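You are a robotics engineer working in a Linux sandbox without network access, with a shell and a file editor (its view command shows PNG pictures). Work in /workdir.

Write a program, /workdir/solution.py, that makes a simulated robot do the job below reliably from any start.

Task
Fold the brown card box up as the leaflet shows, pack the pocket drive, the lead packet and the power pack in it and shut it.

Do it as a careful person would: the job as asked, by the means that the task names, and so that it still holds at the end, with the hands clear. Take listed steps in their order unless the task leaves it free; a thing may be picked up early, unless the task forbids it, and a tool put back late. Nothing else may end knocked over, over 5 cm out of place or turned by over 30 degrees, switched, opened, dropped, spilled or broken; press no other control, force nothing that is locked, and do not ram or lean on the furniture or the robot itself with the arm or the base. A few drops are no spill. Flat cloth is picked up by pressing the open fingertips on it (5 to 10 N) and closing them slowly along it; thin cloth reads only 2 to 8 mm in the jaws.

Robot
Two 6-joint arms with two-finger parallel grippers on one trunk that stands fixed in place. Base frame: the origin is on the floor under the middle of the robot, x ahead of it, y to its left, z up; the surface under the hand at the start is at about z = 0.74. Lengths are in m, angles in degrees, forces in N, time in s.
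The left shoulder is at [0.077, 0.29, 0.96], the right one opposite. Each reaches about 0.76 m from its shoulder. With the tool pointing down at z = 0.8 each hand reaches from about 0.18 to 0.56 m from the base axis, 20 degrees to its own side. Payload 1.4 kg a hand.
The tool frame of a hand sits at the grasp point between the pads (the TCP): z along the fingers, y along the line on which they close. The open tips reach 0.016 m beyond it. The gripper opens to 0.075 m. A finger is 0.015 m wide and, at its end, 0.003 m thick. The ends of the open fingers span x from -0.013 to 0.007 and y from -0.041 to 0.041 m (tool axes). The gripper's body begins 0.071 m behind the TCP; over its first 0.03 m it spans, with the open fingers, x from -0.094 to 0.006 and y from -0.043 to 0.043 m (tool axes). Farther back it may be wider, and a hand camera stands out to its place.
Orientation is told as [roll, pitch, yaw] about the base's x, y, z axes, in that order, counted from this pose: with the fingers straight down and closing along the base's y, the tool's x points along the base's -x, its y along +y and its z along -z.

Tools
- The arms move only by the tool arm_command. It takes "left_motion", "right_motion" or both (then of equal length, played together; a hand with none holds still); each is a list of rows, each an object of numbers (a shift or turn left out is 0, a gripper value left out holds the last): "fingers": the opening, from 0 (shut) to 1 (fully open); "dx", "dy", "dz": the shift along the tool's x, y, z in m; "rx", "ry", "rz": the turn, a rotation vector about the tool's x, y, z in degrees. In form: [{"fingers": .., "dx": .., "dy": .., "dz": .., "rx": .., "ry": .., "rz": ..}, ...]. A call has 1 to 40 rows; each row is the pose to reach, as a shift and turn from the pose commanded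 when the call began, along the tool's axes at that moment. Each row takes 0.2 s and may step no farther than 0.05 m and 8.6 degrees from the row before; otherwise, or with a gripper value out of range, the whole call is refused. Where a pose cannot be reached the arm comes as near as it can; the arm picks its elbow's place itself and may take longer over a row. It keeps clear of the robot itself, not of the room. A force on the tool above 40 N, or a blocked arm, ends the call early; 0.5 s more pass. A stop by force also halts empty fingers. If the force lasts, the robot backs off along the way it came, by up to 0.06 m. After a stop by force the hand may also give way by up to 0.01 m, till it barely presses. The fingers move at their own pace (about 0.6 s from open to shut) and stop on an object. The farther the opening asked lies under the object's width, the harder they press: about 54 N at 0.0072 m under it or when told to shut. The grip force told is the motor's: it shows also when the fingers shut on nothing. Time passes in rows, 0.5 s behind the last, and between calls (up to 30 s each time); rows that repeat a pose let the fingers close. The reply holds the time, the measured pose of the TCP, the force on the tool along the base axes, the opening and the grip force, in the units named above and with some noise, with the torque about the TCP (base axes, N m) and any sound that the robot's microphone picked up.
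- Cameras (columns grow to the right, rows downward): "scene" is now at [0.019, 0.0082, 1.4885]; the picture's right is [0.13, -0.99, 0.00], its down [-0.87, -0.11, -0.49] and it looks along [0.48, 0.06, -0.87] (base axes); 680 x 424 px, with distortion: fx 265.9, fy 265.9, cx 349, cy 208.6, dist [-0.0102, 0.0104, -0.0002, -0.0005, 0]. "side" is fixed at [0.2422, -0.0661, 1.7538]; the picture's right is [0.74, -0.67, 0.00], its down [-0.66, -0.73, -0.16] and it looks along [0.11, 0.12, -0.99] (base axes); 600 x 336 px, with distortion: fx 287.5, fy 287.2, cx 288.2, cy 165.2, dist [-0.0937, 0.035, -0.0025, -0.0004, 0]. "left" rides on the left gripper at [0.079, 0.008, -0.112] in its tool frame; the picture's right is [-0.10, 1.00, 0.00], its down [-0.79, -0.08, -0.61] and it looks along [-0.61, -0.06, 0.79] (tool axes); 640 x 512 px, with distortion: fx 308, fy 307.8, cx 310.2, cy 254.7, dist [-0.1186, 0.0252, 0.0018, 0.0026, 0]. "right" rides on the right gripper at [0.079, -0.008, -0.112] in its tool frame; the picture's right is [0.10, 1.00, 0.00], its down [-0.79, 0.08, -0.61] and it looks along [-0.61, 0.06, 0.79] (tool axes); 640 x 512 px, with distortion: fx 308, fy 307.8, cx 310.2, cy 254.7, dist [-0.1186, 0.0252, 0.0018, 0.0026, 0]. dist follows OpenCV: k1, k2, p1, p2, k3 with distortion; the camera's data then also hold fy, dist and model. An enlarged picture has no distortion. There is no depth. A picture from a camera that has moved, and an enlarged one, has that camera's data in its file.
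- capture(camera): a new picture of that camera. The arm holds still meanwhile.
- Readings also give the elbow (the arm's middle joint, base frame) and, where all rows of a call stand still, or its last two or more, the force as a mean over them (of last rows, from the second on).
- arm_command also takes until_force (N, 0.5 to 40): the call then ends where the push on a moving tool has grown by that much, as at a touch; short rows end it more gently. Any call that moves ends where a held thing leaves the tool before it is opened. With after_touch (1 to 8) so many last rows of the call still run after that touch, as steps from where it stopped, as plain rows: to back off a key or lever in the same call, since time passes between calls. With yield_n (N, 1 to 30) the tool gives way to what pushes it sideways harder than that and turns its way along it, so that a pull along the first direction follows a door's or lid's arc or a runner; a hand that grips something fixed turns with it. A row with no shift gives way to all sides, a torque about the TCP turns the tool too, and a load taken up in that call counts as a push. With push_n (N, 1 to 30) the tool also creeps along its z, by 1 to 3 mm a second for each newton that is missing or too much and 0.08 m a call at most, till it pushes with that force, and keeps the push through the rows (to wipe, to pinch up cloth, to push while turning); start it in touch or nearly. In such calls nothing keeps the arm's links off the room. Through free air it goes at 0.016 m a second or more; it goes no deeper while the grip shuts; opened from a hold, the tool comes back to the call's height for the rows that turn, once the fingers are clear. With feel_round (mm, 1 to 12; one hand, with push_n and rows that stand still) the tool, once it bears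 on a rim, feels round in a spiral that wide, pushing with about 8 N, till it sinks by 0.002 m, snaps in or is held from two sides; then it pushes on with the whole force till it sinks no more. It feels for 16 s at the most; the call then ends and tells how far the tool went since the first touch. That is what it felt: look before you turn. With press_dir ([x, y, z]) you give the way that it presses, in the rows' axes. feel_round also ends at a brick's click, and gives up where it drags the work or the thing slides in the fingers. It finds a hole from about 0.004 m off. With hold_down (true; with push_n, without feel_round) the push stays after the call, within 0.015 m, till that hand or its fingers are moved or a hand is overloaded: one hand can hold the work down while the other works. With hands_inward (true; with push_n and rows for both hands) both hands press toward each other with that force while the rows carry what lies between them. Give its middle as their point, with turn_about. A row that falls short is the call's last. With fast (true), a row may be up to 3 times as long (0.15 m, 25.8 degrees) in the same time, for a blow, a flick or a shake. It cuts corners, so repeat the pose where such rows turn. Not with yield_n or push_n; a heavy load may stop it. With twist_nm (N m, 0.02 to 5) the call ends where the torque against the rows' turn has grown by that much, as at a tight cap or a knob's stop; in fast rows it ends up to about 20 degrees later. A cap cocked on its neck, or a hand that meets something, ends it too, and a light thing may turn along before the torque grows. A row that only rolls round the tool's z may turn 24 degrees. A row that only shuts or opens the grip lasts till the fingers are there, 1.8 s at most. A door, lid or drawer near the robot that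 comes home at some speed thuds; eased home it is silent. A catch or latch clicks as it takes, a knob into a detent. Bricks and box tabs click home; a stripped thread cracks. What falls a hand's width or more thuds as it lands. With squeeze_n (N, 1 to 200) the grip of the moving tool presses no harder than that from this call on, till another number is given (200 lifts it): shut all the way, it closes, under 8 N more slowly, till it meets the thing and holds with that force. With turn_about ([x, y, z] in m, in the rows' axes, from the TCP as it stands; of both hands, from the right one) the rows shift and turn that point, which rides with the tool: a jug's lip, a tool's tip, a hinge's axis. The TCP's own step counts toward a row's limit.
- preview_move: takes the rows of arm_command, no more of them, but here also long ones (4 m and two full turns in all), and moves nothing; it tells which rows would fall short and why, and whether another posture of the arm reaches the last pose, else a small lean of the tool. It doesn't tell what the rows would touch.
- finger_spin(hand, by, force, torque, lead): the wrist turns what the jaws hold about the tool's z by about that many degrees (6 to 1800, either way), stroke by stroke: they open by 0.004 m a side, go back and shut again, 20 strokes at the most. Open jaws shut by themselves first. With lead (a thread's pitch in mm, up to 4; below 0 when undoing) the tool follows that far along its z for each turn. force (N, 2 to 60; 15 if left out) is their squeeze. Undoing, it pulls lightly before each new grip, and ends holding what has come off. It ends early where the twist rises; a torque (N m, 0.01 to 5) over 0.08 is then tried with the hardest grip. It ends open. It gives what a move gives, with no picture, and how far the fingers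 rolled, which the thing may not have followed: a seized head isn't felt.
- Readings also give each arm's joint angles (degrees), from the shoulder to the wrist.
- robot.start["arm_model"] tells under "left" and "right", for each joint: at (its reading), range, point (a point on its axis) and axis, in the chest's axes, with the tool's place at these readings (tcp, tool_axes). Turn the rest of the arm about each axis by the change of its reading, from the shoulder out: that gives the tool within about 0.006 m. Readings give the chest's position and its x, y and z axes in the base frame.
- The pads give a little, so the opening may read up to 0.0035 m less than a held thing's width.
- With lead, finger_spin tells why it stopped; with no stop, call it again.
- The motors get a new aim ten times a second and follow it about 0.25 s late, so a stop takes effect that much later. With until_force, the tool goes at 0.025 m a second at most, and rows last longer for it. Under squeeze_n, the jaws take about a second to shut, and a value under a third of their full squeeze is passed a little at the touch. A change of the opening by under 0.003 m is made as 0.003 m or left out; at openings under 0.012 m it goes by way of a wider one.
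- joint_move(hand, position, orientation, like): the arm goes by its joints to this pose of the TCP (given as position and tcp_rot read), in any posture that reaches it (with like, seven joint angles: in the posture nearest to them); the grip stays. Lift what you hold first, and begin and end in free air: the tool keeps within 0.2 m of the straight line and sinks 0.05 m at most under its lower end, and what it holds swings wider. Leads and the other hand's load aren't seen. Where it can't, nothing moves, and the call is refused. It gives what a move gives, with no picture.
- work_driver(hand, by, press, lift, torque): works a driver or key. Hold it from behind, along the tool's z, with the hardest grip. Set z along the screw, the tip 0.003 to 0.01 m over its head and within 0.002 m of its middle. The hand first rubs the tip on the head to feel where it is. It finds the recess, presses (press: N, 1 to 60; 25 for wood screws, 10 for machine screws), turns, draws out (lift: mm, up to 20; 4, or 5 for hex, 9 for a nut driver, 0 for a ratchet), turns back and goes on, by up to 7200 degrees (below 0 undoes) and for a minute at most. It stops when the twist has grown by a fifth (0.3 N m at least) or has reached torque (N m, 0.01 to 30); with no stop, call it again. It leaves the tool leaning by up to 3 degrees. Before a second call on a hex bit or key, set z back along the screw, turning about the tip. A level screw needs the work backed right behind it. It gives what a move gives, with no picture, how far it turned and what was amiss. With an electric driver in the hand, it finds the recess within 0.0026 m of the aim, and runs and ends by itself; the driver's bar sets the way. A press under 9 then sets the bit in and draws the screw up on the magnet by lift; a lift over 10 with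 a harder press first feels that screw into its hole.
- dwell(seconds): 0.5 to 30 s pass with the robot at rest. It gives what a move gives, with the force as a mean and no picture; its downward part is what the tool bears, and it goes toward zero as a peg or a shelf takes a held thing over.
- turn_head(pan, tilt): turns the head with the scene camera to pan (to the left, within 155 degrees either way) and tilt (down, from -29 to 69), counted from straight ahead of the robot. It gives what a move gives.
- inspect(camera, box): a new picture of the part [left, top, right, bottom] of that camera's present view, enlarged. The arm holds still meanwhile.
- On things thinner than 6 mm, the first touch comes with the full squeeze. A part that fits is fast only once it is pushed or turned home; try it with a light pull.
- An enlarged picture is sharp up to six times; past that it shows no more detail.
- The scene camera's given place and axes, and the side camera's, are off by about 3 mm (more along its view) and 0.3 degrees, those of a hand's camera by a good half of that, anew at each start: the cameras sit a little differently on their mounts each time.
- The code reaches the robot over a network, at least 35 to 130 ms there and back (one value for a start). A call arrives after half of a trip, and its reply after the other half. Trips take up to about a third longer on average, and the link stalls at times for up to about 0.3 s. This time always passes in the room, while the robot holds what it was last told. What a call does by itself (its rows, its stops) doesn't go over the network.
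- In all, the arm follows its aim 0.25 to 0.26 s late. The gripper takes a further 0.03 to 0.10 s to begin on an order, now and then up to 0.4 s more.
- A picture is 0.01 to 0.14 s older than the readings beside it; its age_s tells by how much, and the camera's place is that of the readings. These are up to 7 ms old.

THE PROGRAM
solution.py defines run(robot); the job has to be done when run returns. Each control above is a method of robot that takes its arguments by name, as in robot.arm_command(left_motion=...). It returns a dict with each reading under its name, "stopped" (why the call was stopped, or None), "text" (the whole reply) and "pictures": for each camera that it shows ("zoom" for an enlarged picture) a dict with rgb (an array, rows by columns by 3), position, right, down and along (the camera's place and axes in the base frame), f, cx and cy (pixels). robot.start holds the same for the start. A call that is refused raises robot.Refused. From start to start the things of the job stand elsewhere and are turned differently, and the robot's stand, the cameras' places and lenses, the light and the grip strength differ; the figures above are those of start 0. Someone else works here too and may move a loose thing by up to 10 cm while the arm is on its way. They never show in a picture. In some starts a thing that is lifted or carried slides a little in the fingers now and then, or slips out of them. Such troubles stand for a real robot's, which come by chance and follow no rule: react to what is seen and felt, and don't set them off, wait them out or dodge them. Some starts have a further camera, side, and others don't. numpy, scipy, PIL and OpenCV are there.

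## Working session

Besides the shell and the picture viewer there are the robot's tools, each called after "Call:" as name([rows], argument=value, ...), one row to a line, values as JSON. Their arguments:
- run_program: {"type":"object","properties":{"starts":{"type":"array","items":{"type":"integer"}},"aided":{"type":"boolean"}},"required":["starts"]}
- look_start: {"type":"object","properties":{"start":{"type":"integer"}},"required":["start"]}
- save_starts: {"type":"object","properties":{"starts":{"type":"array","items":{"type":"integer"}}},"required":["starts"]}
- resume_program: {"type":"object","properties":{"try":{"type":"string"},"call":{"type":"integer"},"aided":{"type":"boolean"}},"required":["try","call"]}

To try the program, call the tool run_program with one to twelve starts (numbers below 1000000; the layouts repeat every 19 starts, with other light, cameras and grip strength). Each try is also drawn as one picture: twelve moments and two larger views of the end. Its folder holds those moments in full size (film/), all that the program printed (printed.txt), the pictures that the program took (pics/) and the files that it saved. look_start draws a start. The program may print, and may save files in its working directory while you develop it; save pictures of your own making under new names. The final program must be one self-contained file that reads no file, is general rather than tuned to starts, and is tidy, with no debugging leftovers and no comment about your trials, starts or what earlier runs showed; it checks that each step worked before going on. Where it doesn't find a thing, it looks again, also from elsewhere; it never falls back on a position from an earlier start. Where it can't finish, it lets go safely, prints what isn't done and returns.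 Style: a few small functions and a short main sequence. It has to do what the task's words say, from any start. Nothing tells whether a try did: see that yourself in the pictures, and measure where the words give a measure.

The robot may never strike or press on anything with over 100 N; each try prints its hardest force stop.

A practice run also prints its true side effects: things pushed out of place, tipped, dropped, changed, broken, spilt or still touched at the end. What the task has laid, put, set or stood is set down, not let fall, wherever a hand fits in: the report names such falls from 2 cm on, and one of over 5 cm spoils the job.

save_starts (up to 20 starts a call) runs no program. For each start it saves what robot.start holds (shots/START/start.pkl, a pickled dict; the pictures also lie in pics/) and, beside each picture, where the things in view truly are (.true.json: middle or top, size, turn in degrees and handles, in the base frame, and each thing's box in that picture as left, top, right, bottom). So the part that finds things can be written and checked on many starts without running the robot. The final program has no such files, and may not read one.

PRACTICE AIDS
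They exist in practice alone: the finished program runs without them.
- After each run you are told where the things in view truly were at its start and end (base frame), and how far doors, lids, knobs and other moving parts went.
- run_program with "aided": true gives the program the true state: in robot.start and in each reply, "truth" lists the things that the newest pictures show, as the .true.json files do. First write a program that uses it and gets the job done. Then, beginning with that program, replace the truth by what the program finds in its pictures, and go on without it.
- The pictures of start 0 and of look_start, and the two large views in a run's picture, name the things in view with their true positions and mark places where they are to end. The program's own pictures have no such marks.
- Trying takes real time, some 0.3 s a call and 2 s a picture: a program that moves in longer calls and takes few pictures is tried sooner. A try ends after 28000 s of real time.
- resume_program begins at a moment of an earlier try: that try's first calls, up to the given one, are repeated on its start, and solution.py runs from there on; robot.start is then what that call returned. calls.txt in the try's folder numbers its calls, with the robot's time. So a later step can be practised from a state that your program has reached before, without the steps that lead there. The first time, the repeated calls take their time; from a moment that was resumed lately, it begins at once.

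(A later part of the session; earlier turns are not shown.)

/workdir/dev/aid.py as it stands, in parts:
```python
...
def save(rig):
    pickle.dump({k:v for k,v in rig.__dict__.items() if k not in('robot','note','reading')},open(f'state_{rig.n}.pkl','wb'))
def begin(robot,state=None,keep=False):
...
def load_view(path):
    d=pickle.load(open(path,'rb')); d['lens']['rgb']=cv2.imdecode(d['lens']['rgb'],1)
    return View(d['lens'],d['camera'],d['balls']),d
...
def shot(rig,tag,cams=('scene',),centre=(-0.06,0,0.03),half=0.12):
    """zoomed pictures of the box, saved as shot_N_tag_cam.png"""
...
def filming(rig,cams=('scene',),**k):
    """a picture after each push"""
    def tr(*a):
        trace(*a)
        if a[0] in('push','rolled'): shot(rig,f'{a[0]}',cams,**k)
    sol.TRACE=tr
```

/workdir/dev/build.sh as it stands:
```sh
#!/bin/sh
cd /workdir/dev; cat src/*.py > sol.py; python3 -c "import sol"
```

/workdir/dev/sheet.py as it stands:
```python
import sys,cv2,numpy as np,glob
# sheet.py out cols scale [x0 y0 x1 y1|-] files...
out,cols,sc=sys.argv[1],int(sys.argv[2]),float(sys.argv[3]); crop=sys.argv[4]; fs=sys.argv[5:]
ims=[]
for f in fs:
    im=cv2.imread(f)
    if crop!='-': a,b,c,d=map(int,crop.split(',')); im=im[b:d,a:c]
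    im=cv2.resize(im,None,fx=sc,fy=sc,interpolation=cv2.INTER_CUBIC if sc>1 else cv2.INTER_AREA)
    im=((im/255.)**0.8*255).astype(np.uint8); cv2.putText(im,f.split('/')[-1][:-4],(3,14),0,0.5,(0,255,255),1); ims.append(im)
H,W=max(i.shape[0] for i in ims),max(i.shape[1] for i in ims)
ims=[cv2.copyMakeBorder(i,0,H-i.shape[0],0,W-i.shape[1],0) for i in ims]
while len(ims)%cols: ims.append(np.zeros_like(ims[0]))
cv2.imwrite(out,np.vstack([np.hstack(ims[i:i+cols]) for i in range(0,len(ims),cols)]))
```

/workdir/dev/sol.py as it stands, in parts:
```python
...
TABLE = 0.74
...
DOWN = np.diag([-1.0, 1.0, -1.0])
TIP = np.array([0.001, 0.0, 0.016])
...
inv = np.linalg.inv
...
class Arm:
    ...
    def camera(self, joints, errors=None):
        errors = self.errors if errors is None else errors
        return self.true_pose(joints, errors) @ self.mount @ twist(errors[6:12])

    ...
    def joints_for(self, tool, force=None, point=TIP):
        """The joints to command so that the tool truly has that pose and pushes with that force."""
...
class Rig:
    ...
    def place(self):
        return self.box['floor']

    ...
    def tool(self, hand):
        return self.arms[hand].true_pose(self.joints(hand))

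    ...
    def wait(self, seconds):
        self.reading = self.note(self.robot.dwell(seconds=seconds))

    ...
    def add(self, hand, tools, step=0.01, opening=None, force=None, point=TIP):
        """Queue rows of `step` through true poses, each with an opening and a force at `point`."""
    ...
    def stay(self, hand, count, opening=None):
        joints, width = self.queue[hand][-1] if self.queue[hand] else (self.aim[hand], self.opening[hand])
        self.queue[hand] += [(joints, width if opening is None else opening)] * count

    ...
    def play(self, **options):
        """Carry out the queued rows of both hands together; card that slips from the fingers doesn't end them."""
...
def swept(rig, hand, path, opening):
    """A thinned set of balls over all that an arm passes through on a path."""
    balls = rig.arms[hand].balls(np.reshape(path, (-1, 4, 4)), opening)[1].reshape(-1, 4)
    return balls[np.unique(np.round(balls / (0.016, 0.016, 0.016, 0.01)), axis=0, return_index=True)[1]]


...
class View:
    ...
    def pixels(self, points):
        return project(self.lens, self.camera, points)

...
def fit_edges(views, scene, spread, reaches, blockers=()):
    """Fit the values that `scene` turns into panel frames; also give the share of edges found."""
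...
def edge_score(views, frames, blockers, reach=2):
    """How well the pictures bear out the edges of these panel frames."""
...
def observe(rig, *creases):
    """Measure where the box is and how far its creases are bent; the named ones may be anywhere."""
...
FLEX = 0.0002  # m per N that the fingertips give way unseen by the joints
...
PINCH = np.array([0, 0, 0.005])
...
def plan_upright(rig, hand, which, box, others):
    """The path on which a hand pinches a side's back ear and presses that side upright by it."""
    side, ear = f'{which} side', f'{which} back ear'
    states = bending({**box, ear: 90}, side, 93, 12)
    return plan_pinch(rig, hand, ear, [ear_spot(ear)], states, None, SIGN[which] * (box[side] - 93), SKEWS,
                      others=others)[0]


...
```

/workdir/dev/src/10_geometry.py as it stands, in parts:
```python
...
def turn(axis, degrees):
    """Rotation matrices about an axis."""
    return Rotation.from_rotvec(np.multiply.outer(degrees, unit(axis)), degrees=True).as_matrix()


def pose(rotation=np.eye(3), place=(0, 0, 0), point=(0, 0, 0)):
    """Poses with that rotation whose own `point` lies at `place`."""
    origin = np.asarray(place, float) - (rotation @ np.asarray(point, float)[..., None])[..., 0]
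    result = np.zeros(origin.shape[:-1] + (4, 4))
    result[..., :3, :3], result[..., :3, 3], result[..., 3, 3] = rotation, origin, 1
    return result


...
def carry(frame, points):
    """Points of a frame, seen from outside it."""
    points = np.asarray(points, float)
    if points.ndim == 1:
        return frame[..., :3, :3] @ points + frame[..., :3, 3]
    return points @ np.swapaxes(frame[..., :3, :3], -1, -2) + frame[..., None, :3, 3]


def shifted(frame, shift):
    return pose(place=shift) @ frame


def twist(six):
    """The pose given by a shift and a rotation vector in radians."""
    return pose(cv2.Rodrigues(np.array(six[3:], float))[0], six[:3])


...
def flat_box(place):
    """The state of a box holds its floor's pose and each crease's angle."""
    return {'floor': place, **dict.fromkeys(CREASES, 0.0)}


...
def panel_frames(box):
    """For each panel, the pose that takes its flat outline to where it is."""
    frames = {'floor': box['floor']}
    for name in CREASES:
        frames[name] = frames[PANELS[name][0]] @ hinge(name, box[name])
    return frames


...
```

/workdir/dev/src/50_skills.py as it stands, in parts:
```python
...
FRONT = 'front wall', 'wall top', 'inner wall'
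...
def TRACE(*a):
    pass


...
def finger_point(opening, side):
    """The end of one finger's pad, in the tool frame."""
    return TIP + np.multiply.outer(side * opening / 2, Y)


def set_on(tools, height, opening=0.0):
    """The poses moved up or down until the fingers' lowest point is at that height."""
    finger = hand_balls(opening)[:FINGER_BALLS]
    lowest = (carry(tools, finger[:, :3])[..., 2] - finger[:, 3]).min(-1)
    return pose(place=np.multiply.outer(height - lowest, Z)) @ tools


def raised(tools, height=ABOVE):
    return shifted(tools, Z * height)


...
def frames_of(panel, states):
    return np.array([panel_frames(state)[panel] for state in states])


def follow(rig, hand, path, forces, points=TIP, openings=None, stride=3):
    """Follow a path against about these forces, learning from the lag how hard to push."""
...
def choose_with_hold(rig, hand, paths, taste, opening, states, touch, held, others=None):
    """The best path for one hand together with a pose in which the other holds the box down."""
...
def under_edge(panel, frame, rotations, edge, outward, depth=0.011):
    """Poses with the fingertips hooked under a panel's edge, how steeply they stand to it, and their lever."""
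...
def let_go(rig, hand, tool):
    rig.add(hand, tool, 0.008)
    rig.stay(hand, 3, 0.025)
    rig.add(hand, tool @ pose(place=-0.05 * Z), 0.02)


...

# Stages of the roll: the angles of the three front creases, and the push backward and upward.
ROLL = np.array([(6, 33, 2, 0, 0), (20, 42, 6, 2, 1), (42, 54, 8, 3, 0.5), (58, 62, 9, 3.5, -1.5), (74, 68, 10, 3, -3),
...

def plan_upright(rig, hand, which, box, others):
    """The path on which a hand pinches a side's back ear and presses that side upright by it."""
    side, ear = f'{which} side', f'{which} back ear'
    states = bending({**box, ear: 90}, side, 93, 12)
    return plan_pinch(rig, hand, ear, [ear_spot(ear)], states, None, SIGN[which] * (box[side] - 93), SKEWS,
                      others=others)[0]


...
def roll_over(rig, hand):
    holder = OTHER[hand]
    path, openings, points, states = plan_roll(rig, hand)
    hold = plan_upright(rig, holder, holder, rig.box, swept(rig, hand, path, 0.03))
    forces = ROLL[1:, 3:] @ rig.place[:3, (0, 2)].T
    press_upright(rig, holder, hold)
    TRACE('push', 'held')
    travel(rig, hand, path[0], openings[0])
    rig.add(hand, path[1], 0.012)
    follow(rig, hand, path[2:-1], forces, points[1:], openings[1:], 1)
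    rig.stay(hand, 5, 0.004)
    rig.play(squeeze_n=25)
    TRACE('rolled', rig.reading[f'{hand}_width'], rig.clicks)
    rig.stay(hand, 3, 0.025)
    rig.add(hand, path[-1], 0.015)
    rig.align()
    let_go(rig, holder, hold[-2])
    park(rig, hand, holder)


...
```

Call:
resume_program(try="031_start2", call=114, aided=true)

```text
start 2: the program ran to its end; ended at 408 s after 67 calls; force stops 0; side effects: none; picture: runs/033_start2/film.png
truly, at the start (base frame, m): brown card box middle [0.31, -0.031, 0.741], turned -88.0 degrees; pocket drive middle [0.456, -0.272, 0.748], turned -26.0 degrees; brown card box inside top [0.312, -0.031, 0.743], turned -88.0 degrees; lead packet middle [0.261, -0.271, 0.751], turned -156.0 degrees; power pack middle [0.306, 0.197, 0.753], turned 28.0 degrees; brown card box left side middle [0.307, 0.087, 0.741], turned to 0.0 degrees (shut 90.0, open 0.0); brown card box left front ear middle [0.209, 0.084, 0.741], turned to -0.0 degrees (shut 90.0, open 0.0); brown card box front wall middle [0.214, -0.034, 0.741], turned to -0.0 degrees (shut 90.0, open 0.0); brown card box wall top middle [0.19, -0.034, 0.741], turned to -0.0 degrees (shut 90.0, open 0.0); brown card box inner wall middle [0.165, -0.035, 0.741], turned to 0.0 degrees (shut 90.0, open 0.0); brown card box right side middle [0.314, -0.149, 0.741], turned to 0.0 degrees (shut 90.0, open 0.0); brown card box left back ear middle [0.402, 0.09, 0.741], turned to 0.0 degrees (shut 90.0, open 0.0); brown card box right back ear middle [0.409, -0.146, 0.741], turned to 0.0 degrees (shut 90.0, open 0.0); brown card box back wall middle [0.406, -0.028, 0.741], turned to -0.0 degrees (shut 90.0, open 0.0); brown card box right front ear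 middle [0.216, -0.152, 0.741], turned to -0.0 degrees (shut 90.0, open 0.0); brown card box right lid wing middle [0.502, -0.134, 0.741], turned to 0.0 degrees (shut 90.0, open 0.0)
truly, at the end (base frame, m): brown card box middle [0.366, -0.041, 0.741], turned -37.0 degrees; pocket drive middle [0.448, -0.294, 0.748], turned 0.0 degrees; brown card box inside top [0.367, -0.04, 0.743], turned -37.0 degrees; lead packet middle [0.294, -0.296, 0.751], turned 180.0 degrees; power pack middle [0.306, 0.197, 0.753], turned 28.0 degrees; brown card box inner wall middle [0.316, -0.108, 0.795], turned to 33.6 degrees (shut 90.0, open 0.0); brown card box wall top middle [0.305, -0.122, 0.778], turned to 55.2 degrees (shut 90.0, open 0.0); brown card box right front ear middle [0.379, -0.145, 0.766], turned to 81.7 degrees (shut 90.0, open 0.0); blue usb lead middle [0.355, 0.265, 0.743]; red usb lead middle [0.355, 0.307, 0.743]; brown card box front wall middle [0.313, -0.112, 0.758], turned to 50.0 degrees (shut 90.0, open 0.0); blue usb plug middle [0.2, 0.278, 0.744], turned -90.0 degrees; red usb plug middle [0.2, 0.32, 0.744], turned -90.0 degrees; brown card box left lid wing middle [0.394, 0.175, 0.743], turned to 0.0 degrees (shut 90.0, open 0.0); usb hub middle [0.273, 0.45, 0.764], turned -90.0 degrees; drive bank middle [0.412, 0.45, 0.785], turned -90.0 degrees
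truly, parts that move: brown card box left side turns from 90 (shut) to 0 (open) degrees: 0 at the start, 0 to 92.2 on the way, 91.7 at the end; brown card box left front ear turns from 90 (shut) to 0 (open) degrees: -0 at the start, -0 to 154.9 on the way, 89.5 at the end; brown card box front wall turns from 90 (shut) to 0 (open) degrees: -0 at the start, -0 to 90.1 on the way, 50 at the end; brown card box wall top turns from 90 (shut) to 0 (open) degrees: -0 at the start, -0 to 97.7 on the way, 55.2 at the end; brown card box inner wall turns from 90 (shut) to 0 (open) degrees: 0 at the start, 0 to 62.4 on the way, 33.6 at the end; brown card box right side turns from 90 (shut) to 0 (open) degrees: 0 at the start, 0 to 144.4 on the way, 90 at the end; brown card box left back ear turns from 90 (shut) to 0 (open) degrees: 0 at the start, 0 to 90.7 on the way, 90.6 at the end; brown card box right back ear turns from 90 (shut) to 0 (open) degrees: 0 at the start, -23.4 to 152 on the way, 84.1 at the end
-87,0,5
137 SEEN 0.85 fw=22 lbe=86 lfe=90 ls=45 rbe=85 rfe=74 rs=80 rw=3 at [363.5 -49.4] 50.5
  plan r iw 89 up -49,-19 cam -4,98 tip -163,-45,7 | up 13,11 cam -64,77 tip -87,0,2
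levers [43, 41, 36, 36]
145 SEEN 0.89 fw=15 iw=8 lbe=86 lfe=90 ls=45 rbe=85 rfe=75 rs=78 rw=3 wt=29 at [363.7 -46.1] 51.6 TRUE iw=1 wt=36
  plan r fw 5 up -22,-17 cam 0,98 tip -144,0,44 | False
  plan l lbe 14 up 0,31 cam 0,95 tip 71,81,31 | False
   push held
148 push: TRUE fw=15 lbe=90 lfe=90 ls=92 rbe=84 rfe=75 rs=80 wt=36 box [ 2.8 -3.3] 0
   push 0 [-1.7 -1.1 -1.4] [1.2 1.6 1. ]
150 push: TRUE fw=20 iw=3 lbe=90 lfe=90 ls=92 rbe=84 rfe=75 wt=46 box [ 2.8 -3.3] 0
   push 1 [-0.6 -0.6 -0.2] [ 1.5  2.5 -0.5]
152 push: TRUE fw=43 iw=5 lbe=90 lfe=90 ls=92 rbe=84 rfe=76 wt=57 box [ 2.8 -3.3] 0
   push 2 [0.4 0.3 0.5] [ 1.7  2.7 -2.5]
154 push: TRUE fw=60 iw=7 lbe=90 lfe=90 ls=92 rbe=84 rfe=80 wt=64 box [ 2.8 -3.3] 0
   push 3 [-2.2 -1.8 -2.3] [ 1.5  2.2 -3.7]
156 push: TRUE fw=80 iw=7 lbe=90 lfe=90 ls=92 rfe=92 rs=77 wt=62 box [ 4.2 -3.4] 0
   push 4 [0.4 2.1 0.9] [ 0.5  1.4 -6.6]
158 push: TRUE fw=90 iw=10 lbe=90 lfe=90 ls=92 rfe=107 rs=83 wt=70 box [ 4.2 -3.4] 0
   push 5 [3.  4.8 2.6] [-0.1  1.5 -7.9]
160 push: TRUE fw=90 iw=26 lbe=90 lfe=90 ls=92 rfe=103 rs=87 wt=73 box [ 4.2 -3.4] 0
   push 6 [0.4 2.1 1.8] [-0.2  2.6 -9.2]
162 push: TRUE fw=90 iw=40 lbe=90 lfe=90 ls=92 rfe=93 rs=88 wt=77 box [ 4.2 -3.4] 0
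stop stopped in row 2 (right hand): the held thing left the tool; the commanded pose is now the measured one [[-1.1, 0.4, 1.4], [0.3, -1.0, 0.9]]
   push 7 [1.  1.2 1.9] [-0.2  3.1 -8.8]
165 push: TRUE fw=90 iw=49 lbe=90 lfe=90 ls=92 rfe=92 rs=89 wt=90 box [ 4.2 -3.4] 0
stop stopped in row 2 (right hand): the held thing left the tool; the commanded pose is now the measured one [[3.1, -1.9, 2.1], [-0.2, -0.2, 0.9]]
   push 8 [ 1.4 -1.4  0.7] [-0.   2.8 -4.6]
168 push: TRUE fw=88 iw=59 lbe=90 lfe=90 ls=92 rfe=90 rs=90 wt=98 box [ 4.2 -3.4] 0
   push 9 [-2.5 -6.1 -2.1] [ 0.5  1.9 -0.3]
170 push: TRUE fw=88 iw=61 lbe=91 lfe=90 ls=92 rfe=90 rs=90 wt=97 box [ 5.6 -3.6] 0 (0.742, 1)
   push 9 [-2.6 -4.9 -1.5] [ 0.2  0.5 -1. ]
172 push: TRUE fw=88 iw=62 lbe=91 lfe=90 ls=92 rfe=90 rs=90 wt=96 box [ 5.6 -3.6] 0
rolled 0.02 0
174 rolled: TRUE fw=88 iw=62 lbe=91 lfe=90 ls=92 rfe=90 rs=90 wt=96 box [ 5.6 -3.6] 0
178 end: TRUE fw=50 iw=34 rfe=82 wt=55 box [5.5 1.4] 1
181 SEEN 0.50 fw=92 iw=92 lbe=86 lfe=89 ls=83 rbe=82 rfe=88 rs=82 wt=90 at [361.2 -43. ] 52.8 TRUE iw=34 wt=55 rfe=82 fw=50
```

```bash
cd /workdir; python - <<'E'
p='dev/src/50_skills.py'; s=open(p).read()
a=s.index('# Stages of the roll'); b=s.index('def plan_upright')
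s=s[:a]+'''# Stages of the roll: the three front creases' angles, the push backward and upward, and how far from
# its crease the inner wall is pushed (mm).
ROLL = np.array([(6, 33, 2, 0, 0, 0), (20, 42, 6, 2, 1, 0), (42, 54, 8, 3, 0.5, 0), (58, 62, 9, 3.5, -1.5, 0),
                 (74, 68, 10, 3, -3, 0), (88, 72, 10, 2, -5, 29), (90, 78, 16, 1, -6, 30), (90, 80, 32, 0, -6, 31),
                 (90, 82, 48, 0, -4, 34), (90, 84, 60, 0, -2, 42)])


def plan_roll(rig, hand):
    """The path on which the far finger rolls the inner wall over while the near one backs the front wall."""
    states = [{**rig.box, **dict(zip(FRONT, angles))} for angles in ROLL[:, :3]]
    rolled = ROLL[:, :3].sum(1)
    walls = carry(inv(rig.place) @ frames_of('front wall', states), (-0.1165, 0, 0))[:, 0]
    walls -= np.interp(rolled, (160, 180), (0.008, 0))
    sides, tilts, leans = np.array(list(itertools.product((1, -1), (25, 15), range(-30, 31, 10)))).T
    steps, openings = [], []
    for frame, angle, wall, lever in zip(frames_of('inner wall', states), rolled, walls, ROLL[:, 5] / 1000):
        rotations = (rig.place[:3, :3] @ turn(X, leans) @ turn(Y, -tilts * np.interp(angle, (90, 170, 190, 234), (0.5, 1, 1, 0)))
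                     @ turn(Z, -90 * sides) @ DOWN)
        ahead = rotations[:, :, 1] * sides[:, None]
        tools = (pose(rotations, carry(frame, (-0.1238 - lever, 0, -0.001)), TIP) if lever
                 else under_edge('inner wall', frame, rotations, (-0.1645, 0), -X, 0.015)[0])
        behind = carry(inv(rig.place) @ tools, TIP)[:, 0] - wall
        openings.append(np.maximum(behind / (ahead @ rig.place[:3, 0]) * (angle > 135), 0.013))
        steps.append(shifted(tools, -ahead * openings[-1][:, None] / 2))
    outside = shifted(steps[0], -0.014 * rig.place[:3, 0])
    home = set_on(pose(rotations, carry(rig.place, (-0.07, 0, 0)), TIP), TABLE + 0.006)
    paths = np.stack([raised(outside, 0.04), outside, *steps[1:], home, raised(home)], 1)
    best, _ = choose_with_hold(rig, hand, paths, 0.5 * np.abs(leans) + 25 - tilts, 0.03, states[:1] + states + states[-1:] * 2,
                               (*FRONT, 'floor', 'left front ear', 'right front ear'), None)
    openings = np.array(openings)[:, best]
    return paths[best], openings, finger_point(openings, sides[best]), states


'''+s[b:]
s=s.replace("forces = ROLL[1:, 3:] @","forces = ROLL[1:, 3:5] @")
a=s.index('    follow(rig, hand, path[2:-1], forces, points'); b=s.index("    rig.stay(hand, 3, 0.025)\n    rig.add(hand, path[-1], 0.015)")
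s=s[:a]+'''    follow(rig, hand, path[2:-2], forces, points[1:], openings[1:], 1)
    rig.add(hand, path[-2], 0.005, 0.012)
    rig.stay(hand, 6, 0)
    rig.play(squeeze_n=50)
    TRACE('rolled', rig.reading[f'{hand}_width'] * 1e3, rig.clicks)
    rig.add(hand, path[-2], 0.005, force=-6 * Z)
    rig.stay(hand, 3)
    rig.play()
    TRACE('rolled', rig.reading[f'{hand}_width'] * 1e3, rig.clicks)
'''+s[b:]
open(p,'w').write(s)
E
sh dev/build.sh
cat > solution.py <<'E'
import sys; sys.path.insert(0,'/workdir/dev')
from aid import *
import aid
def run(robot):
    rig=begin(robot,'/workdir/runs/033_start2/state_145.pkl',keep=True)
    try:
        aid.VERBOSE=True; filming(rig,('scene',),centre=(-0.04,0,0.03),half=0.11)
        roll_over(rig,'right')
        shot(rig,'end',('scene','left','right')); rig.box.update(dict.fromkeys(FRONT+('left side','right side','left front ear','right front ear'),90)); observe(rig)
    except Setback as e: print('SETBACK',e); save(rig)
E
```

```text
(no output)
```

Call:
resume_program(try="033_start2", call=145, aided=true)

```text
start 2: the program ran to its end; ended at 405 s after 34 calls; force stops 0; side effects: none; picture: runs/034_start2/film.png
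truly, at the start (base frame, m): brown card box middle [0.31, -0.031, 0.741], turned -88.0 degrees; pocket drive middle [0.456, -0.272, 0.748], turned -26.0 degrees; brown card box inside top [0.312, -0.031, 0.743], turned -88.0 degrees; lead packet middle [0.261, -0.271, 0.751], turned -156.0 degrees; power pack middle [0.306, 0.197, 0.753], turned 28.0 degrees; brown card box left side middle [0.307, 0.087, 0.741], turned to 0.0 degrees (shut 90.0, open 0.0); brown card box left front ear middle [0.209, 0.084, 0.741], turned to -0.0 degrees (shut 90.0, open 0.0); brown card box front wall middle [0.214, -0.034, 0.741], turned to -0.0 degrees (shut 90.0, open 0.0); brown card box wall top middle [0.19, -0.034, 0.741], turned to -0.0 degrees (shut 90.0, open 0.0); brown card box inner wall middle [0.165, -0.035, 0.741], turned to 0.0 degrees (shut 90.0, open 0.0); brown card box right side middle [0.314, -0.149, 0.741], turned to 0.0 degrees (shut 90.0, open 0.0); brown card box left back ear middle [0.402, 0.09, 0.741], turned to 0.0 degrees (shut 90.0, open 0.0); brown card box right back ear middle [0.409, -0.146, 0.741], turned to 0.0 degrees (shut 90.0, open 0.0); brown card box back wall middle [0.406, -0.028, 0.741], turned to -0.0 degrees (shut 90.0, open 0.0); brown card box right front ear middle [0.216, -0.152, 0.741], turned to -0.0 degrees (shut 90.0, open 0.0); brown card box right lid wing middle [0.502, -0.134, 0.741], turned to 0.0 degrees (shut 90.0, open 0.0)
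truly, at the end (base frame, m): brown card box middle [0.369, -0.045, 0.741], turned -39.0 degrees; pocket drive middle [0.448, -0.294, 0.748], turned 0.0 degrees; brown card box inside top [0.37, -0.044, 0.743], turned -39.0 degrees; lead packet middle [0.294, -0.296, 0.751], turned 180.0 degrees; power pack middle [0.306, 0.197, 0.753], turned 28.0 degrees; blue usb lead middle [0.355, 0.265, 0.743]; red usb lead middle [0.355, 0.307, 0.743]; brown card box inner wall middle [0.317, -0.11, 0.791], turned to 54.7 degrees (shut 90.0, open 0.0); brown card box wall top middle [0.305, -0.125, 0.777], turned to 47.6 degrees (shut 90.0, open 0.0); blue usb plug middle [0.2, 0.278, 0.744], turned -90.0 degrees; brown card box right front ear middle [0.378, -0.149, 0.766], turned to 81.4 degrees (shut 90.0, open 0.0); red usb plug middle [0.2, 0.32, 0.744], turned -90.0 degrees; usb hub middle [0.273, 0.45, 0.764], turned -90.0 degrees; brown card box front wall middle [0.313, -0.114, 0.758], turned to 48.8 degrees (shut 90.0, open 0.0); brown card box left lid wing middle [0.402, 0.17, 0.744], turned to 0.0 degrees (shut 90.0, open 0.0); drive bank middle [0.412, 0.45, 0.785], turned -90.0 degrees
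truly, parts that move: brown card box left side turns from 90 (shut) to 0 (open) degrees: 0 at the start, 0 to 92.2 on the way, 91.9 at the end; brown card box left front ear turns from 90 (shut) to 0 (open) degrees: -0 at the start, -0 to 154.9 on the way, 89.6 at the end; brown card box front wall turns from 90 (shut) to 0 (open) degrees: -0 at the start, -0 to 90.4 on the way, 48.8 at the end; brown card box wall top turns from 90 (shut) to 0 (open) degrees: -0 at the start, -0 to 98.2 on the way, 47.6 at the end; brown card box inner wall turns from 90 (shut) to 0 (open) degrees: 0 at the start, 0 to 110.3 on the way, 54.7 at the end; brown card box right side turns from 90 (shut) to 0 (open) degrees: 0 at the start, 0 to 90.4 on the way, 88.1 at the end; brown card box left back ear turns from 90 (shut) to 0 (open) degrees: 0 at the start, 0 to 90.1 on the way, 89.8 at the end; brown card box right back ear turns from 90 (shut) to 0 (open) degrees: 0 at the start, 0 to 84.3 on the way, 84.1 at the end
  plan r fw 20 up -13,0 cam 0,100 tip -145,0,44 | False
  plan l lbe 26 up 0,38 cam 0,92 tip 71,80,31 | False
   push held
148 push: TRUE fw=15 lbe=90 lfe=90 ls=92 rbe=84 rfe=75 rs=80 wt=36 box [ 3.6 -2.7] 0
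   push 0 [-3.2 -1.3 -1.2] [1.2 1.6 1. ]
150 push: TRUE fw=20 iw=3 lbe=90 lfe=90 ls=92 rbe=84 rfe=75 wt=47 box [ 3.6 -2.7] 0
   push 1 [-2.  -0.4 -0.5] [ 1.3  2.5 -0.6]
152 push: TRUE fw=42 iw=6 lbe=90 lfe=90 ls=92 rbe=84 rfe=75 wt=57 box [ 3.6 -2.7] 0
   push 2 [-0.4  0.7  1. ] [ 1.3  3.  -3.1]
154 push: TRUE fw=57 iw=7 lbe=90 lfe=90 ls=92 rbe=84 rfe=79 wt=66 box [ 3.6 -2.7] 0
   push 3 [-1.7 -0.7 -1.4] [ 0.9  2.5 -3.9]
156 push: TRUE fw=78 iw=7 lbe=90 lfe=90 ls=92 rfe=90 rs=77 wt=64 box [ 3.6 -2.7] 0
   push 4 [0.3 1.7 1.3] [ 0.   2.  -6.9]
158 push: TRUE fw=90 iw=10 lbe=90 lfe=90 ls=92 rfe=107 rs=83 wt=70 box [ 3.6 -2.7] 0
   push 5 [2.7 4.8 0.7] [-0.6  1.4 -7.3]
160 push: TRUE fw=90 iw=22 lbe=90 lfe=90 ls=92 rfe=105 rs=87 wt=73 box [ 3.6 -2.7] 0
   push 6 [2.2 2.5 1. ] [-0.9  2.3 -8.5]
162 push: TRUE fw=90 iw=34 lbe=90 lfe=90 ls=92 rfe=94 rs=88 wt=79 box [ 3.6 -2.7] 0
   push 7 [ 1.6 -1.  -0.4] [-0.6  2.8 -6.4]
164 push: TRUE fw=90 iw=36 lbe=90 lfe=90 ls=92 rfe=93 rs=89 wt=90 box [ 3.6 -2.7] 0
   push 8 [ 3.1 -2.1 -1.4] [-0.3  2.2 -4.1]
166 push: TRUE fw=90 iw=43 lbe=90 lfe=90 ls=92 rfe=92 rs=90 wt=98 box [ 3.6 -2.7] 0
   push 8 [ 2.3 -1.1 -1. ] [ 0.2  1.2 -3.9]
168 push: TRUE fw=90 iw=43 lbe=90 lfe=90 ls=92 rfe=90 rs=90 wt=98 box [ 3.6 -2.7] 0
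rolled 8.4 0
170 rolled: TRUE fw=90 iw=110 lbe=90 lfe=90 ls=92 rfe=90 rs=88 wt=70 box [ 4.3 -2. ] 0
rolled 8.4 0
172 rolled: TRUE fw=90 iw=110 lbe=90 lfe=90 ls=92 rfe=90 rs=88 wt=70 box [ 4.3 -2. ] 0
176 end: TRUE fw=49 iw=55 rfe=81 wt=48 box [ 4.2 -3.4] -1
179 SEEN 0.48 fw=96 iw=93 lbe=85 lfe=88 ls=82 lw=-3 rbe=83 rfe=89 rs=88 wt=89 at [364.9 -48.8] 52.0 TRUE iw=55 wt=48 rfe=81 fw=49
```

```bash
cd /workdir; python dev/sheet.py /tmp/s.png 3 0.9 - runs/034_start2/shot_{168,170,172}*.png runs/034_start2/shot_17[456]*.png; ls runs/023_start2/view* | head -30
```

```text
runs/023_start2/view_0003.pkl
runs/023_start2/view_0004.pkl
runs/023_start2/view_0005.pkl
runs/023_start2/view_0006.pkl
runs/023_start2/view_0008.pkl
runs/023_start2/view_0010.pkl
runs/023_start2/view_0012.pkl
runs/023_start2/view_0014.pkl
runs/023_start2/view_0016.pkl
runs/023_start2/view_0018.pkl
runs/023_start2/view_0020.pkl
runs/023_start2/view_0022.pkl
runs/023_start2/view_0024.pkl
runs/023_start2/view_0026.pkl
runs/023_start2/view_0028.pkl
runs/023_start2/view_0030.pkl
runs/023_start2/view_0032.pkl
runs/023_start2/view_0034.pkl
runs/023_start2/view_0040.pkl
runs/023_start2/view_0041.pkl
runs/023_start2/view_0042.pkl
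runs/023_start2/view_0046.pkl
runs/023_start2/view_0047.pkl
runs/023_start2/view_0048.pkl
runs/023_start2/view_0055.pkl
runs/023_start2/view_0056.pkl
runs/023_start2/view_0057.pkl
runs/023_start2/view_0060.pkl
runs/023_start2/view_0061.pkl
runs/023_start2/view_0062.pkl
```

View /tmp/s.png

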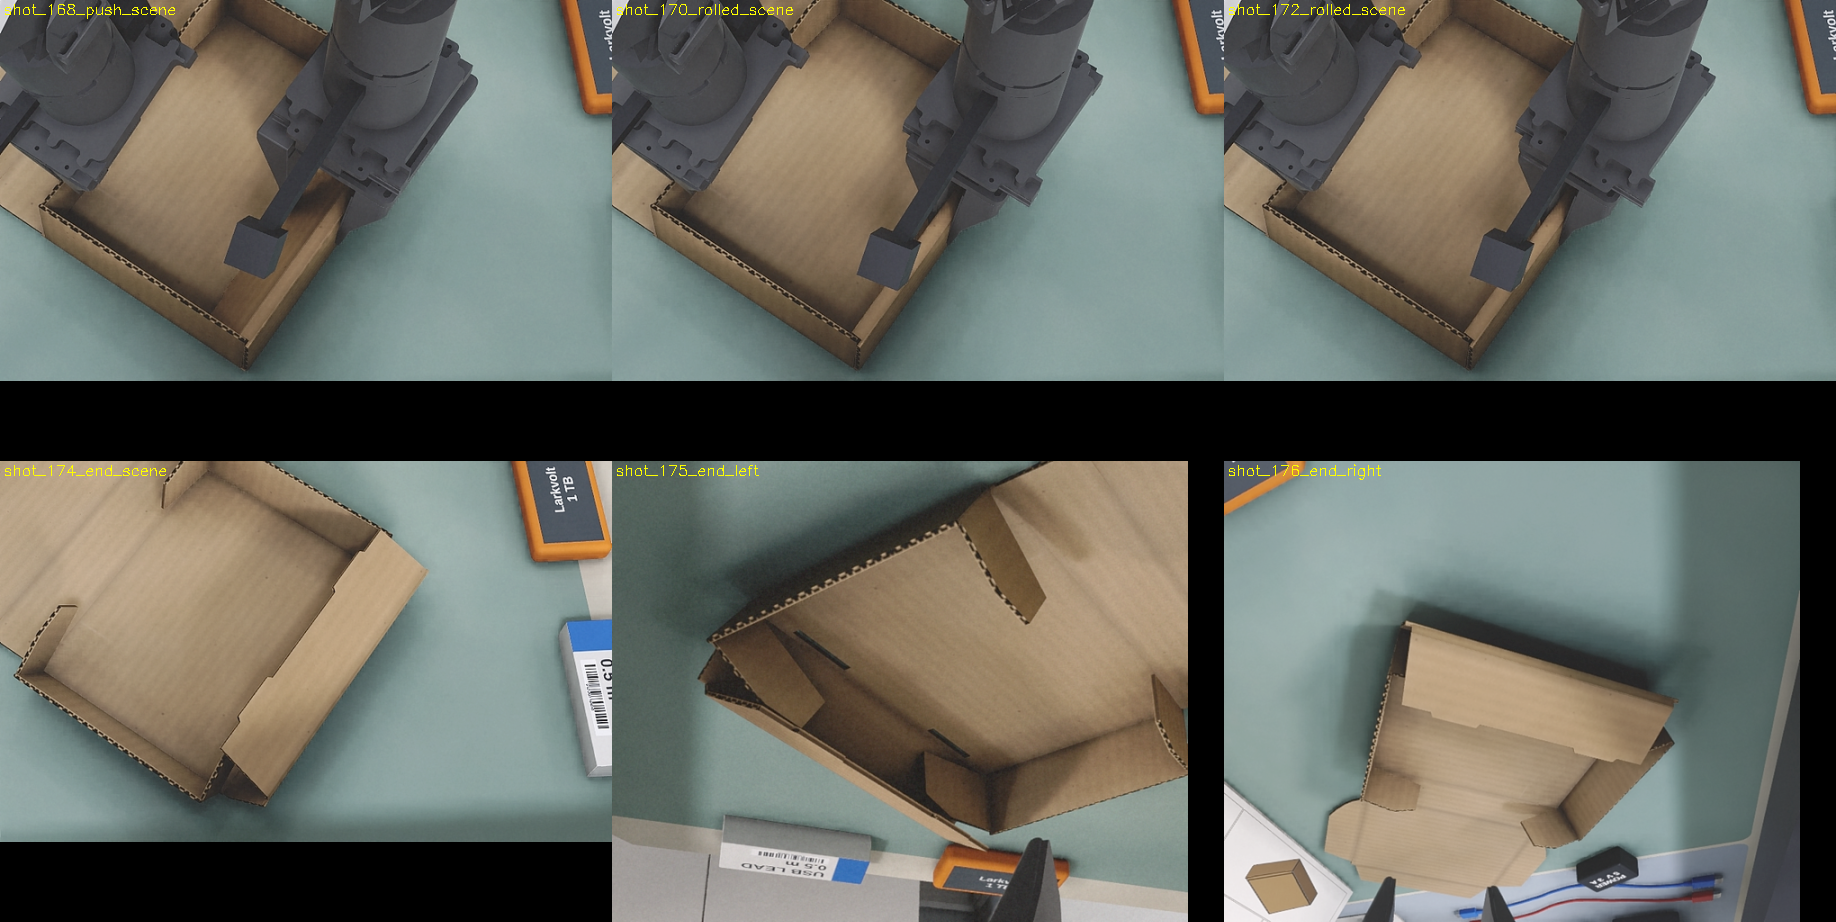

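```bash
cd /workdir; cat > /tmp/t6.py <<'E'
import sys; sys.path.insert(0,'/workdir/dev')
from aid import *
ims=[]
for n in (8,10,22,24):
    v,d=load_view(f'/workdir/runs/023_start2/view_{n:04d}.pkl')
    place=d['box']['floor']
    def scene(values): return panel_frames(flat_box(v.camera@twist(values)@inv(v.camera)@place))
    first=max([np.radians((0,0,0,a,b,0)) for a,b in itertools.product(np.arange(-8,9),repeat=2)],key=lambda x:edge_score([v],scene(x),(),5))
    val,share=fit_edges([v],lambda x:scene(x+first),[.012]*3+[.05]*3,(24,16,12,8,6,4,3,3))
    F=scene(val+first)['floor']
    us=np.arange(-50,-175,-0.125); vs=np.arange(105,-105,-0.125)
    G=np.stack(np.meshgrid(us,vs,[2.6],indexing='ij'),-1)[:,:,0]/1e3
    px=v.pixels(carry(F,G.reshape(-1,3))).reshape(*G.shape[:2],2).astype(np.float32)
    im=cv2.remap(v.lens['rgb'][:,:,::-1],px,None,cv2.INTER_CUBIC)
    for u in(-60,-65,-70,-74,-116.5,-123.8,-164.5,-167.5):
        y=int((-50-u)*8); 
        for x0 in range(0,1680,140): cv2.line(im,(x0,y),(x0+25,y),(255,0,0),1)
    ims.append(np.vstack([im[:260],im[870:]])); print(n,share,carry(inv(F),v.camera[:3,3])*1e3)
cv2.imwrite('/tmp/s.png',np.vstack(ims[:3]))
E
python /tmp/t6.py
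```

```text
8 0.8858447488584474 [-105.3  160.6  261.5]
10 0.9608938547486033 [ 40.6 272.3 197.6]
22 0.9702380952380952 [ -83.3 -166.3  254.1]
24 0.806282722513089 [-181.7  -29.8  238.9]
```

View /tmp/s.png

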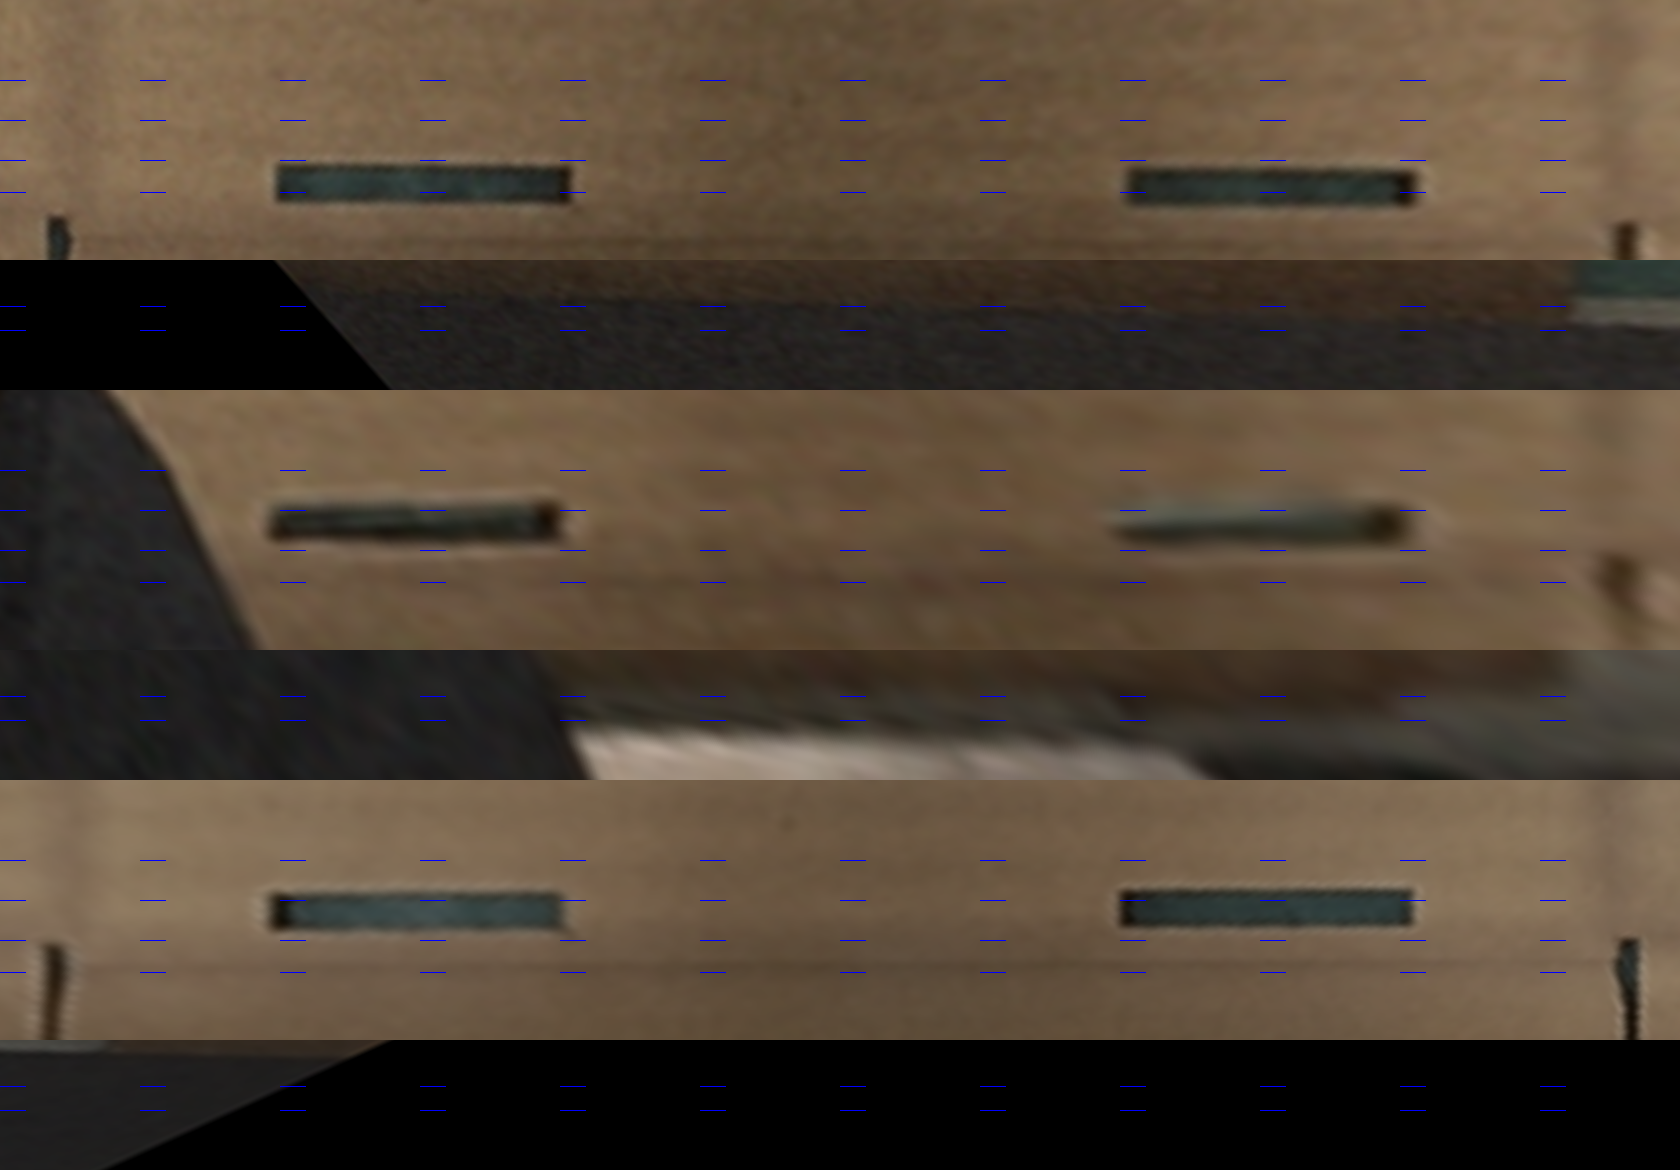

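```bash
cd /workdir; cat > solution.py <<'E'
import sys; sys.path.insert(0,'/workdir/dev')
from aid import *
import aid
def run(robot):
    rig=begin(robot,'/workdir/runs/033_start2/state_145.pkl',keep=True); rig.n=170
    path, openings, points, states = plan_roll(rig, 'right')
    hold = plan_upright(rig, 'left', 'left', rig.box, swept(rig, 'right', path, 0.03))
    rig.aim={'right':rig.arms['right'].joints_for(path[-2]),'left':rig.arms['left'].joints_for(shifted(hold[-2],-18*FLEX*Z),-18*Z,PINCH)}; rig.opening={'left':0,'right':0}
    h='right'; home=path[-2]
    def rep(tag):
        rig.wait(0.5); shot(rig,tag,('scene',),centre=(-0.07,0.03,0.02),half=0.06); print('     w',rig.reading['right_width'],'tip',carry(inv(rig.place)@rig.tool(h),TIP)*1e3,rig.reading['right_contact_force'],rig.clicks)
    try:
        rep('start')
        rig.stay(h,4,0); rig.play(squeeze_n=12); rep('sq12')
        for F in (10,20,28):
            rig.add(h,shifted(home,-Z*F*FLEX),0.003,force=-F*Z); rig.play(); rep(f'down{F}')
        for a in (5,10):
            R=pose(turn(rig.place[:3,1],a)@home[:3,:3],carry(home,TIP),TIP)
            rig.add(h,shifted(R,-Z*20*FLEX),0.003,force=-20*Z); rig.play(); rep(f'tilt{a}')
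        rig.add(h,home,0.003); rig.play(); rep('back')
        rig.stay(h,4,0.014); rig.play(); rep('open14')
        rig.stay(h,4,0.025); rig.play(); rep('open25')
    except Setback as e: print('SETBACK',e); save(rig)
E
```

```text
(no output)
```

Call:
resume_program(try="034_start2", call=170, aided=true)

```text
start 2: the program ran to its end; ended at 422 s after 29 calls; force stops 0; side effects: kit box left back ear is still touched; picture: runs/035_start2/film.png
truly, at the start (base frame, m): brown card box middle [0.31, -0.031, 0.741], turned -88.0 degrees; pocket drive middle [0.456, -0.272, 0.748], turned -26.0 degrees; brown card box inside top [0.312, -0.031, 0.743], turned -88.0 degrees; lead packet middle [0.261, -0.271, 0.751], turned -156.0 degrees; power pack middle [0.306, 0.197, 0.753], turned 28.0 degrees; brown card box left side middle [0.307, 0.087, 0.741], turned to 0.0 degrees (shut 90.0, open 0.0); brown card box left front ear middle [0.209, 0.084, 0.741], turned to -0.0 degrees (shut 90.0, open 0.0); brown card box front wall middle [0.214, -0.034, 0.741], turned to -0.0 degrees (shut 90.0, open 0.0); brown card box wall top middle [0.19, -0.034, 0.741], turned to -0.0 degrees (shut 90.0, open 0.0); brown card box inner wall middle [0.165, -0.035, 0.741], turned to 0.0 degrees (shut 90.0, open 0.0); brown card box right side middle [0.314, -0.149, 0.741], turned to 0.0 degrees (shut 90.0, open 0.0); brown card box left back ear middle [0.402, 0.09, 0.741], turned to 0.0 degrees (shut 90.0, open 0.0); brown card box right back ear middle [0.409, -0.146, 0.741], turned to 0.0 degrees (shut 90.0, open 0.0); brown card box back wall middle [0.406, -0.028, 0.741], turned to -0.0 degrees (shut 90.0, open 0.0); brown card box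 right front ear middle [0.216, -0.152, 0.741], turned to -0.0 degrees (shut 90.0, open 0.0); brown card box right lid wing middle [0.502, -0.134, 0.741], turned to 0.0 degrees (shut 90.0, open 0.0)
truly, at the end (base frame, m): brown card box middle [0.369, -0.044, 0.741], turned -38.0 degrees; pocket drive middle [0.448, -0.294, 0.748], turned 0.0 degrees; brown card box inside top [0.37, -0.043, 0.743], turned -38.0 degrees; lead packet middle [0.294, -0.296, 0.751], turned 180.0 degrees; power pack middle [0.306, 0.197, 0.753], turned 28.0 degrees; brown card box inner wall middle [0.327, -0.097, 0.765], turned to 99.1 degrees (shut 90.0, open 0.0); brown card box front wall middle [0.323, -0.103, 0.763], turned to 89.5 degrees (shut 90.0, open 0.0); brown card box left back ear middle [0.356, 0.055, 0.762], turned to 90.0 degrees (shut 90.0, open 0.0); brown card box wall top middle [0.325, -0.1, 0.785], turned to 79.7 degrees (shut 90.0, open 0.0); brown card box right front ear middle [0.38, -0.143, 0.764], turned to 89.5 degrees (shut 90.0, open 0.0); brown card box left front ear middle [0.271, -0.058, 0.762], turned to 89.7 degrees (shut 90.0, open 0.0); brown card box back wall middle [0.428, 0.031, 0.742], turned to 1.4 degrees (shut 90.0, open 0.0); brown card box left side middle [0.293, 0.015, 0.763], turned to 91.9 degrees (shut 90.0, open 0.0); brown card box right side middle [0.445, -0.104, 0.763], turned to 88.7 degrees (shut 90.0, open 0.0); brown card box left lid wing middle [0.4, 0.171, 0.743], turned to 0.0 degrees (shut 90.0, open 0.0); brown card box lid middle [0.484, 0.102, 0.743], turned to -1.0 degrees (shut 90.0, open 0.0)
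truly, parts that move: brown card box left side turns from 90 (shut) to 0 (open) degrees: 0 at the start, 0 to 92.2 on the way, 91.9 at the end; brown card box left front ear turns from 90 (shut) to 0 (open) degrees: -0 at the start, -0 to 90.1 on the way, 89.7 at the end; brown card box front wall turns from 90 (shut) to 0 (open) degrees: -0 at the start, -0 to 90.6 on the way, 89.5 at the end; brown card box wall top turns from 90 (shut) to 0 (open) degrees: -0 at the start, -0 to 98.2 on the way, 79.7 at the end; brown card box inner wall turns from 90 (shut) to 0 (open) degrees: 0 at the start, 0 to 110.3 on the way, 99.1 at the end; brown card box right side turns from 90 (shut) to 0 (open) degrees: 0 at the start, 0 to 90.4 on the way, 88.7 at the end; brown card box left back ear turns from 90 (shut) to 0 (open) degrees: 0 at the start, 0 to 90.2 on the way, 90 at the end; brown card box right back ear turns from 90 (shut) to 0 (open) degrees: 0 at the start, 0 to 84.1 on the way, 84.1 at the end
  plan r fw 20 up -13,0 cam 0,100 tip -145,0,44 | False
  plan l lbe 26 up 0,38 cam 0,92 tip 71,80,31 | False
172 start: TRUE fw=90 iw=110 lbe=90 lfe=90 ls=92 rfe=90 rs=88 wt=70 box [ 4.3 -2. ] 0
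     w 0.0084 tip [-70.7   2.5  10.6] [-2.2, -0.9, 12.2] 0
175 sq12: TRUE fw=90 iw=110 lbe=90 lfe=90 ls=92 rfe=90 rs=88 wt=70 box [ 4.3 -2. ] 0
     w 0.009 tip [-70.6   3.1  10.6] [-1.5, -1.9, 11.0] 0
178 down10: TRUE fw=90 iw=103 lbe=90 lfe=90 ls=92 rfe=90 rs=88 wt=77 box [ 4.3 -2. ] 0
     w 0.009 tip [-71.1   1.8   7.8] [-0.7, -0.8, 20.9] 0
181 down20: TRUE fw=90 iw=101 lbe=90 lfe=90 ls=92 rfe=90 rs=89 wt=80 box [ 5.  -2.8] 0
     w 0.0093 tip [-71.2  -1.5  -0.1] [-3.3, 0.6, 17.4] 0
184 down28: TRUE fw=90 iw=101 lbe=90 lfe=90 ls=92 rfe=90 rs=89 wt=80 box [ 5.  -2.8] 0
     w 0.0093 tip [-71.   -1.4  -0.9] [-1.2, -0.7, 26.0] 0
    185 heard: click, click
187 tilt5: TRUE fw=91 iw=101 lbe=90 lfe=90 ls=92 rfe=90 rs=89 wt=80 box [ 5.  -2.8] 0
     w 0.0102 tip [-70.3   0.6   0.1] [-3.7, -4.6, 17.5] 1
190 tilt10: TRUE fw=91 iw=101 lbe=90 lfe=90 ls=92 rfe=90 rs=89 wt=80 box [ 5.  -2.8] 0
     w 0.0138 tip [-71.3   1.    1.1] [-4.0, -4.9, 18.5] 1
193 back: TRUE fw=90 iw=101 lbe=90 lfe=90 ls=92 rfe=90 rs=89 wt=80 box [ 5.  -2.8] 0 (0.742, 1)
     w 0.0093 tip [-70.2  -0.2   4.1] [1.4, 1.8, -2.0] 1
196 open14: TRUE fw=90 iw=99 lbe=90 lfe=90 ls=92 rfe=90 rs=89 wt=80 box [ 5.  -2.8] 0
     w 0.0141 tip [-70.4  -0.2   4.9] [2.4, 1.6, -0.9] 1
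199 open25: TRUE fw=90 iw=99 lbe=90 lfe=90 ls=92 rfe=90 rs=89 wt=80 box [ 5.  -2.8] 0
     w 0.0252 tip [-69.3  -0.2   5.7] [-0.4, -0.3, 0.5] 1
```

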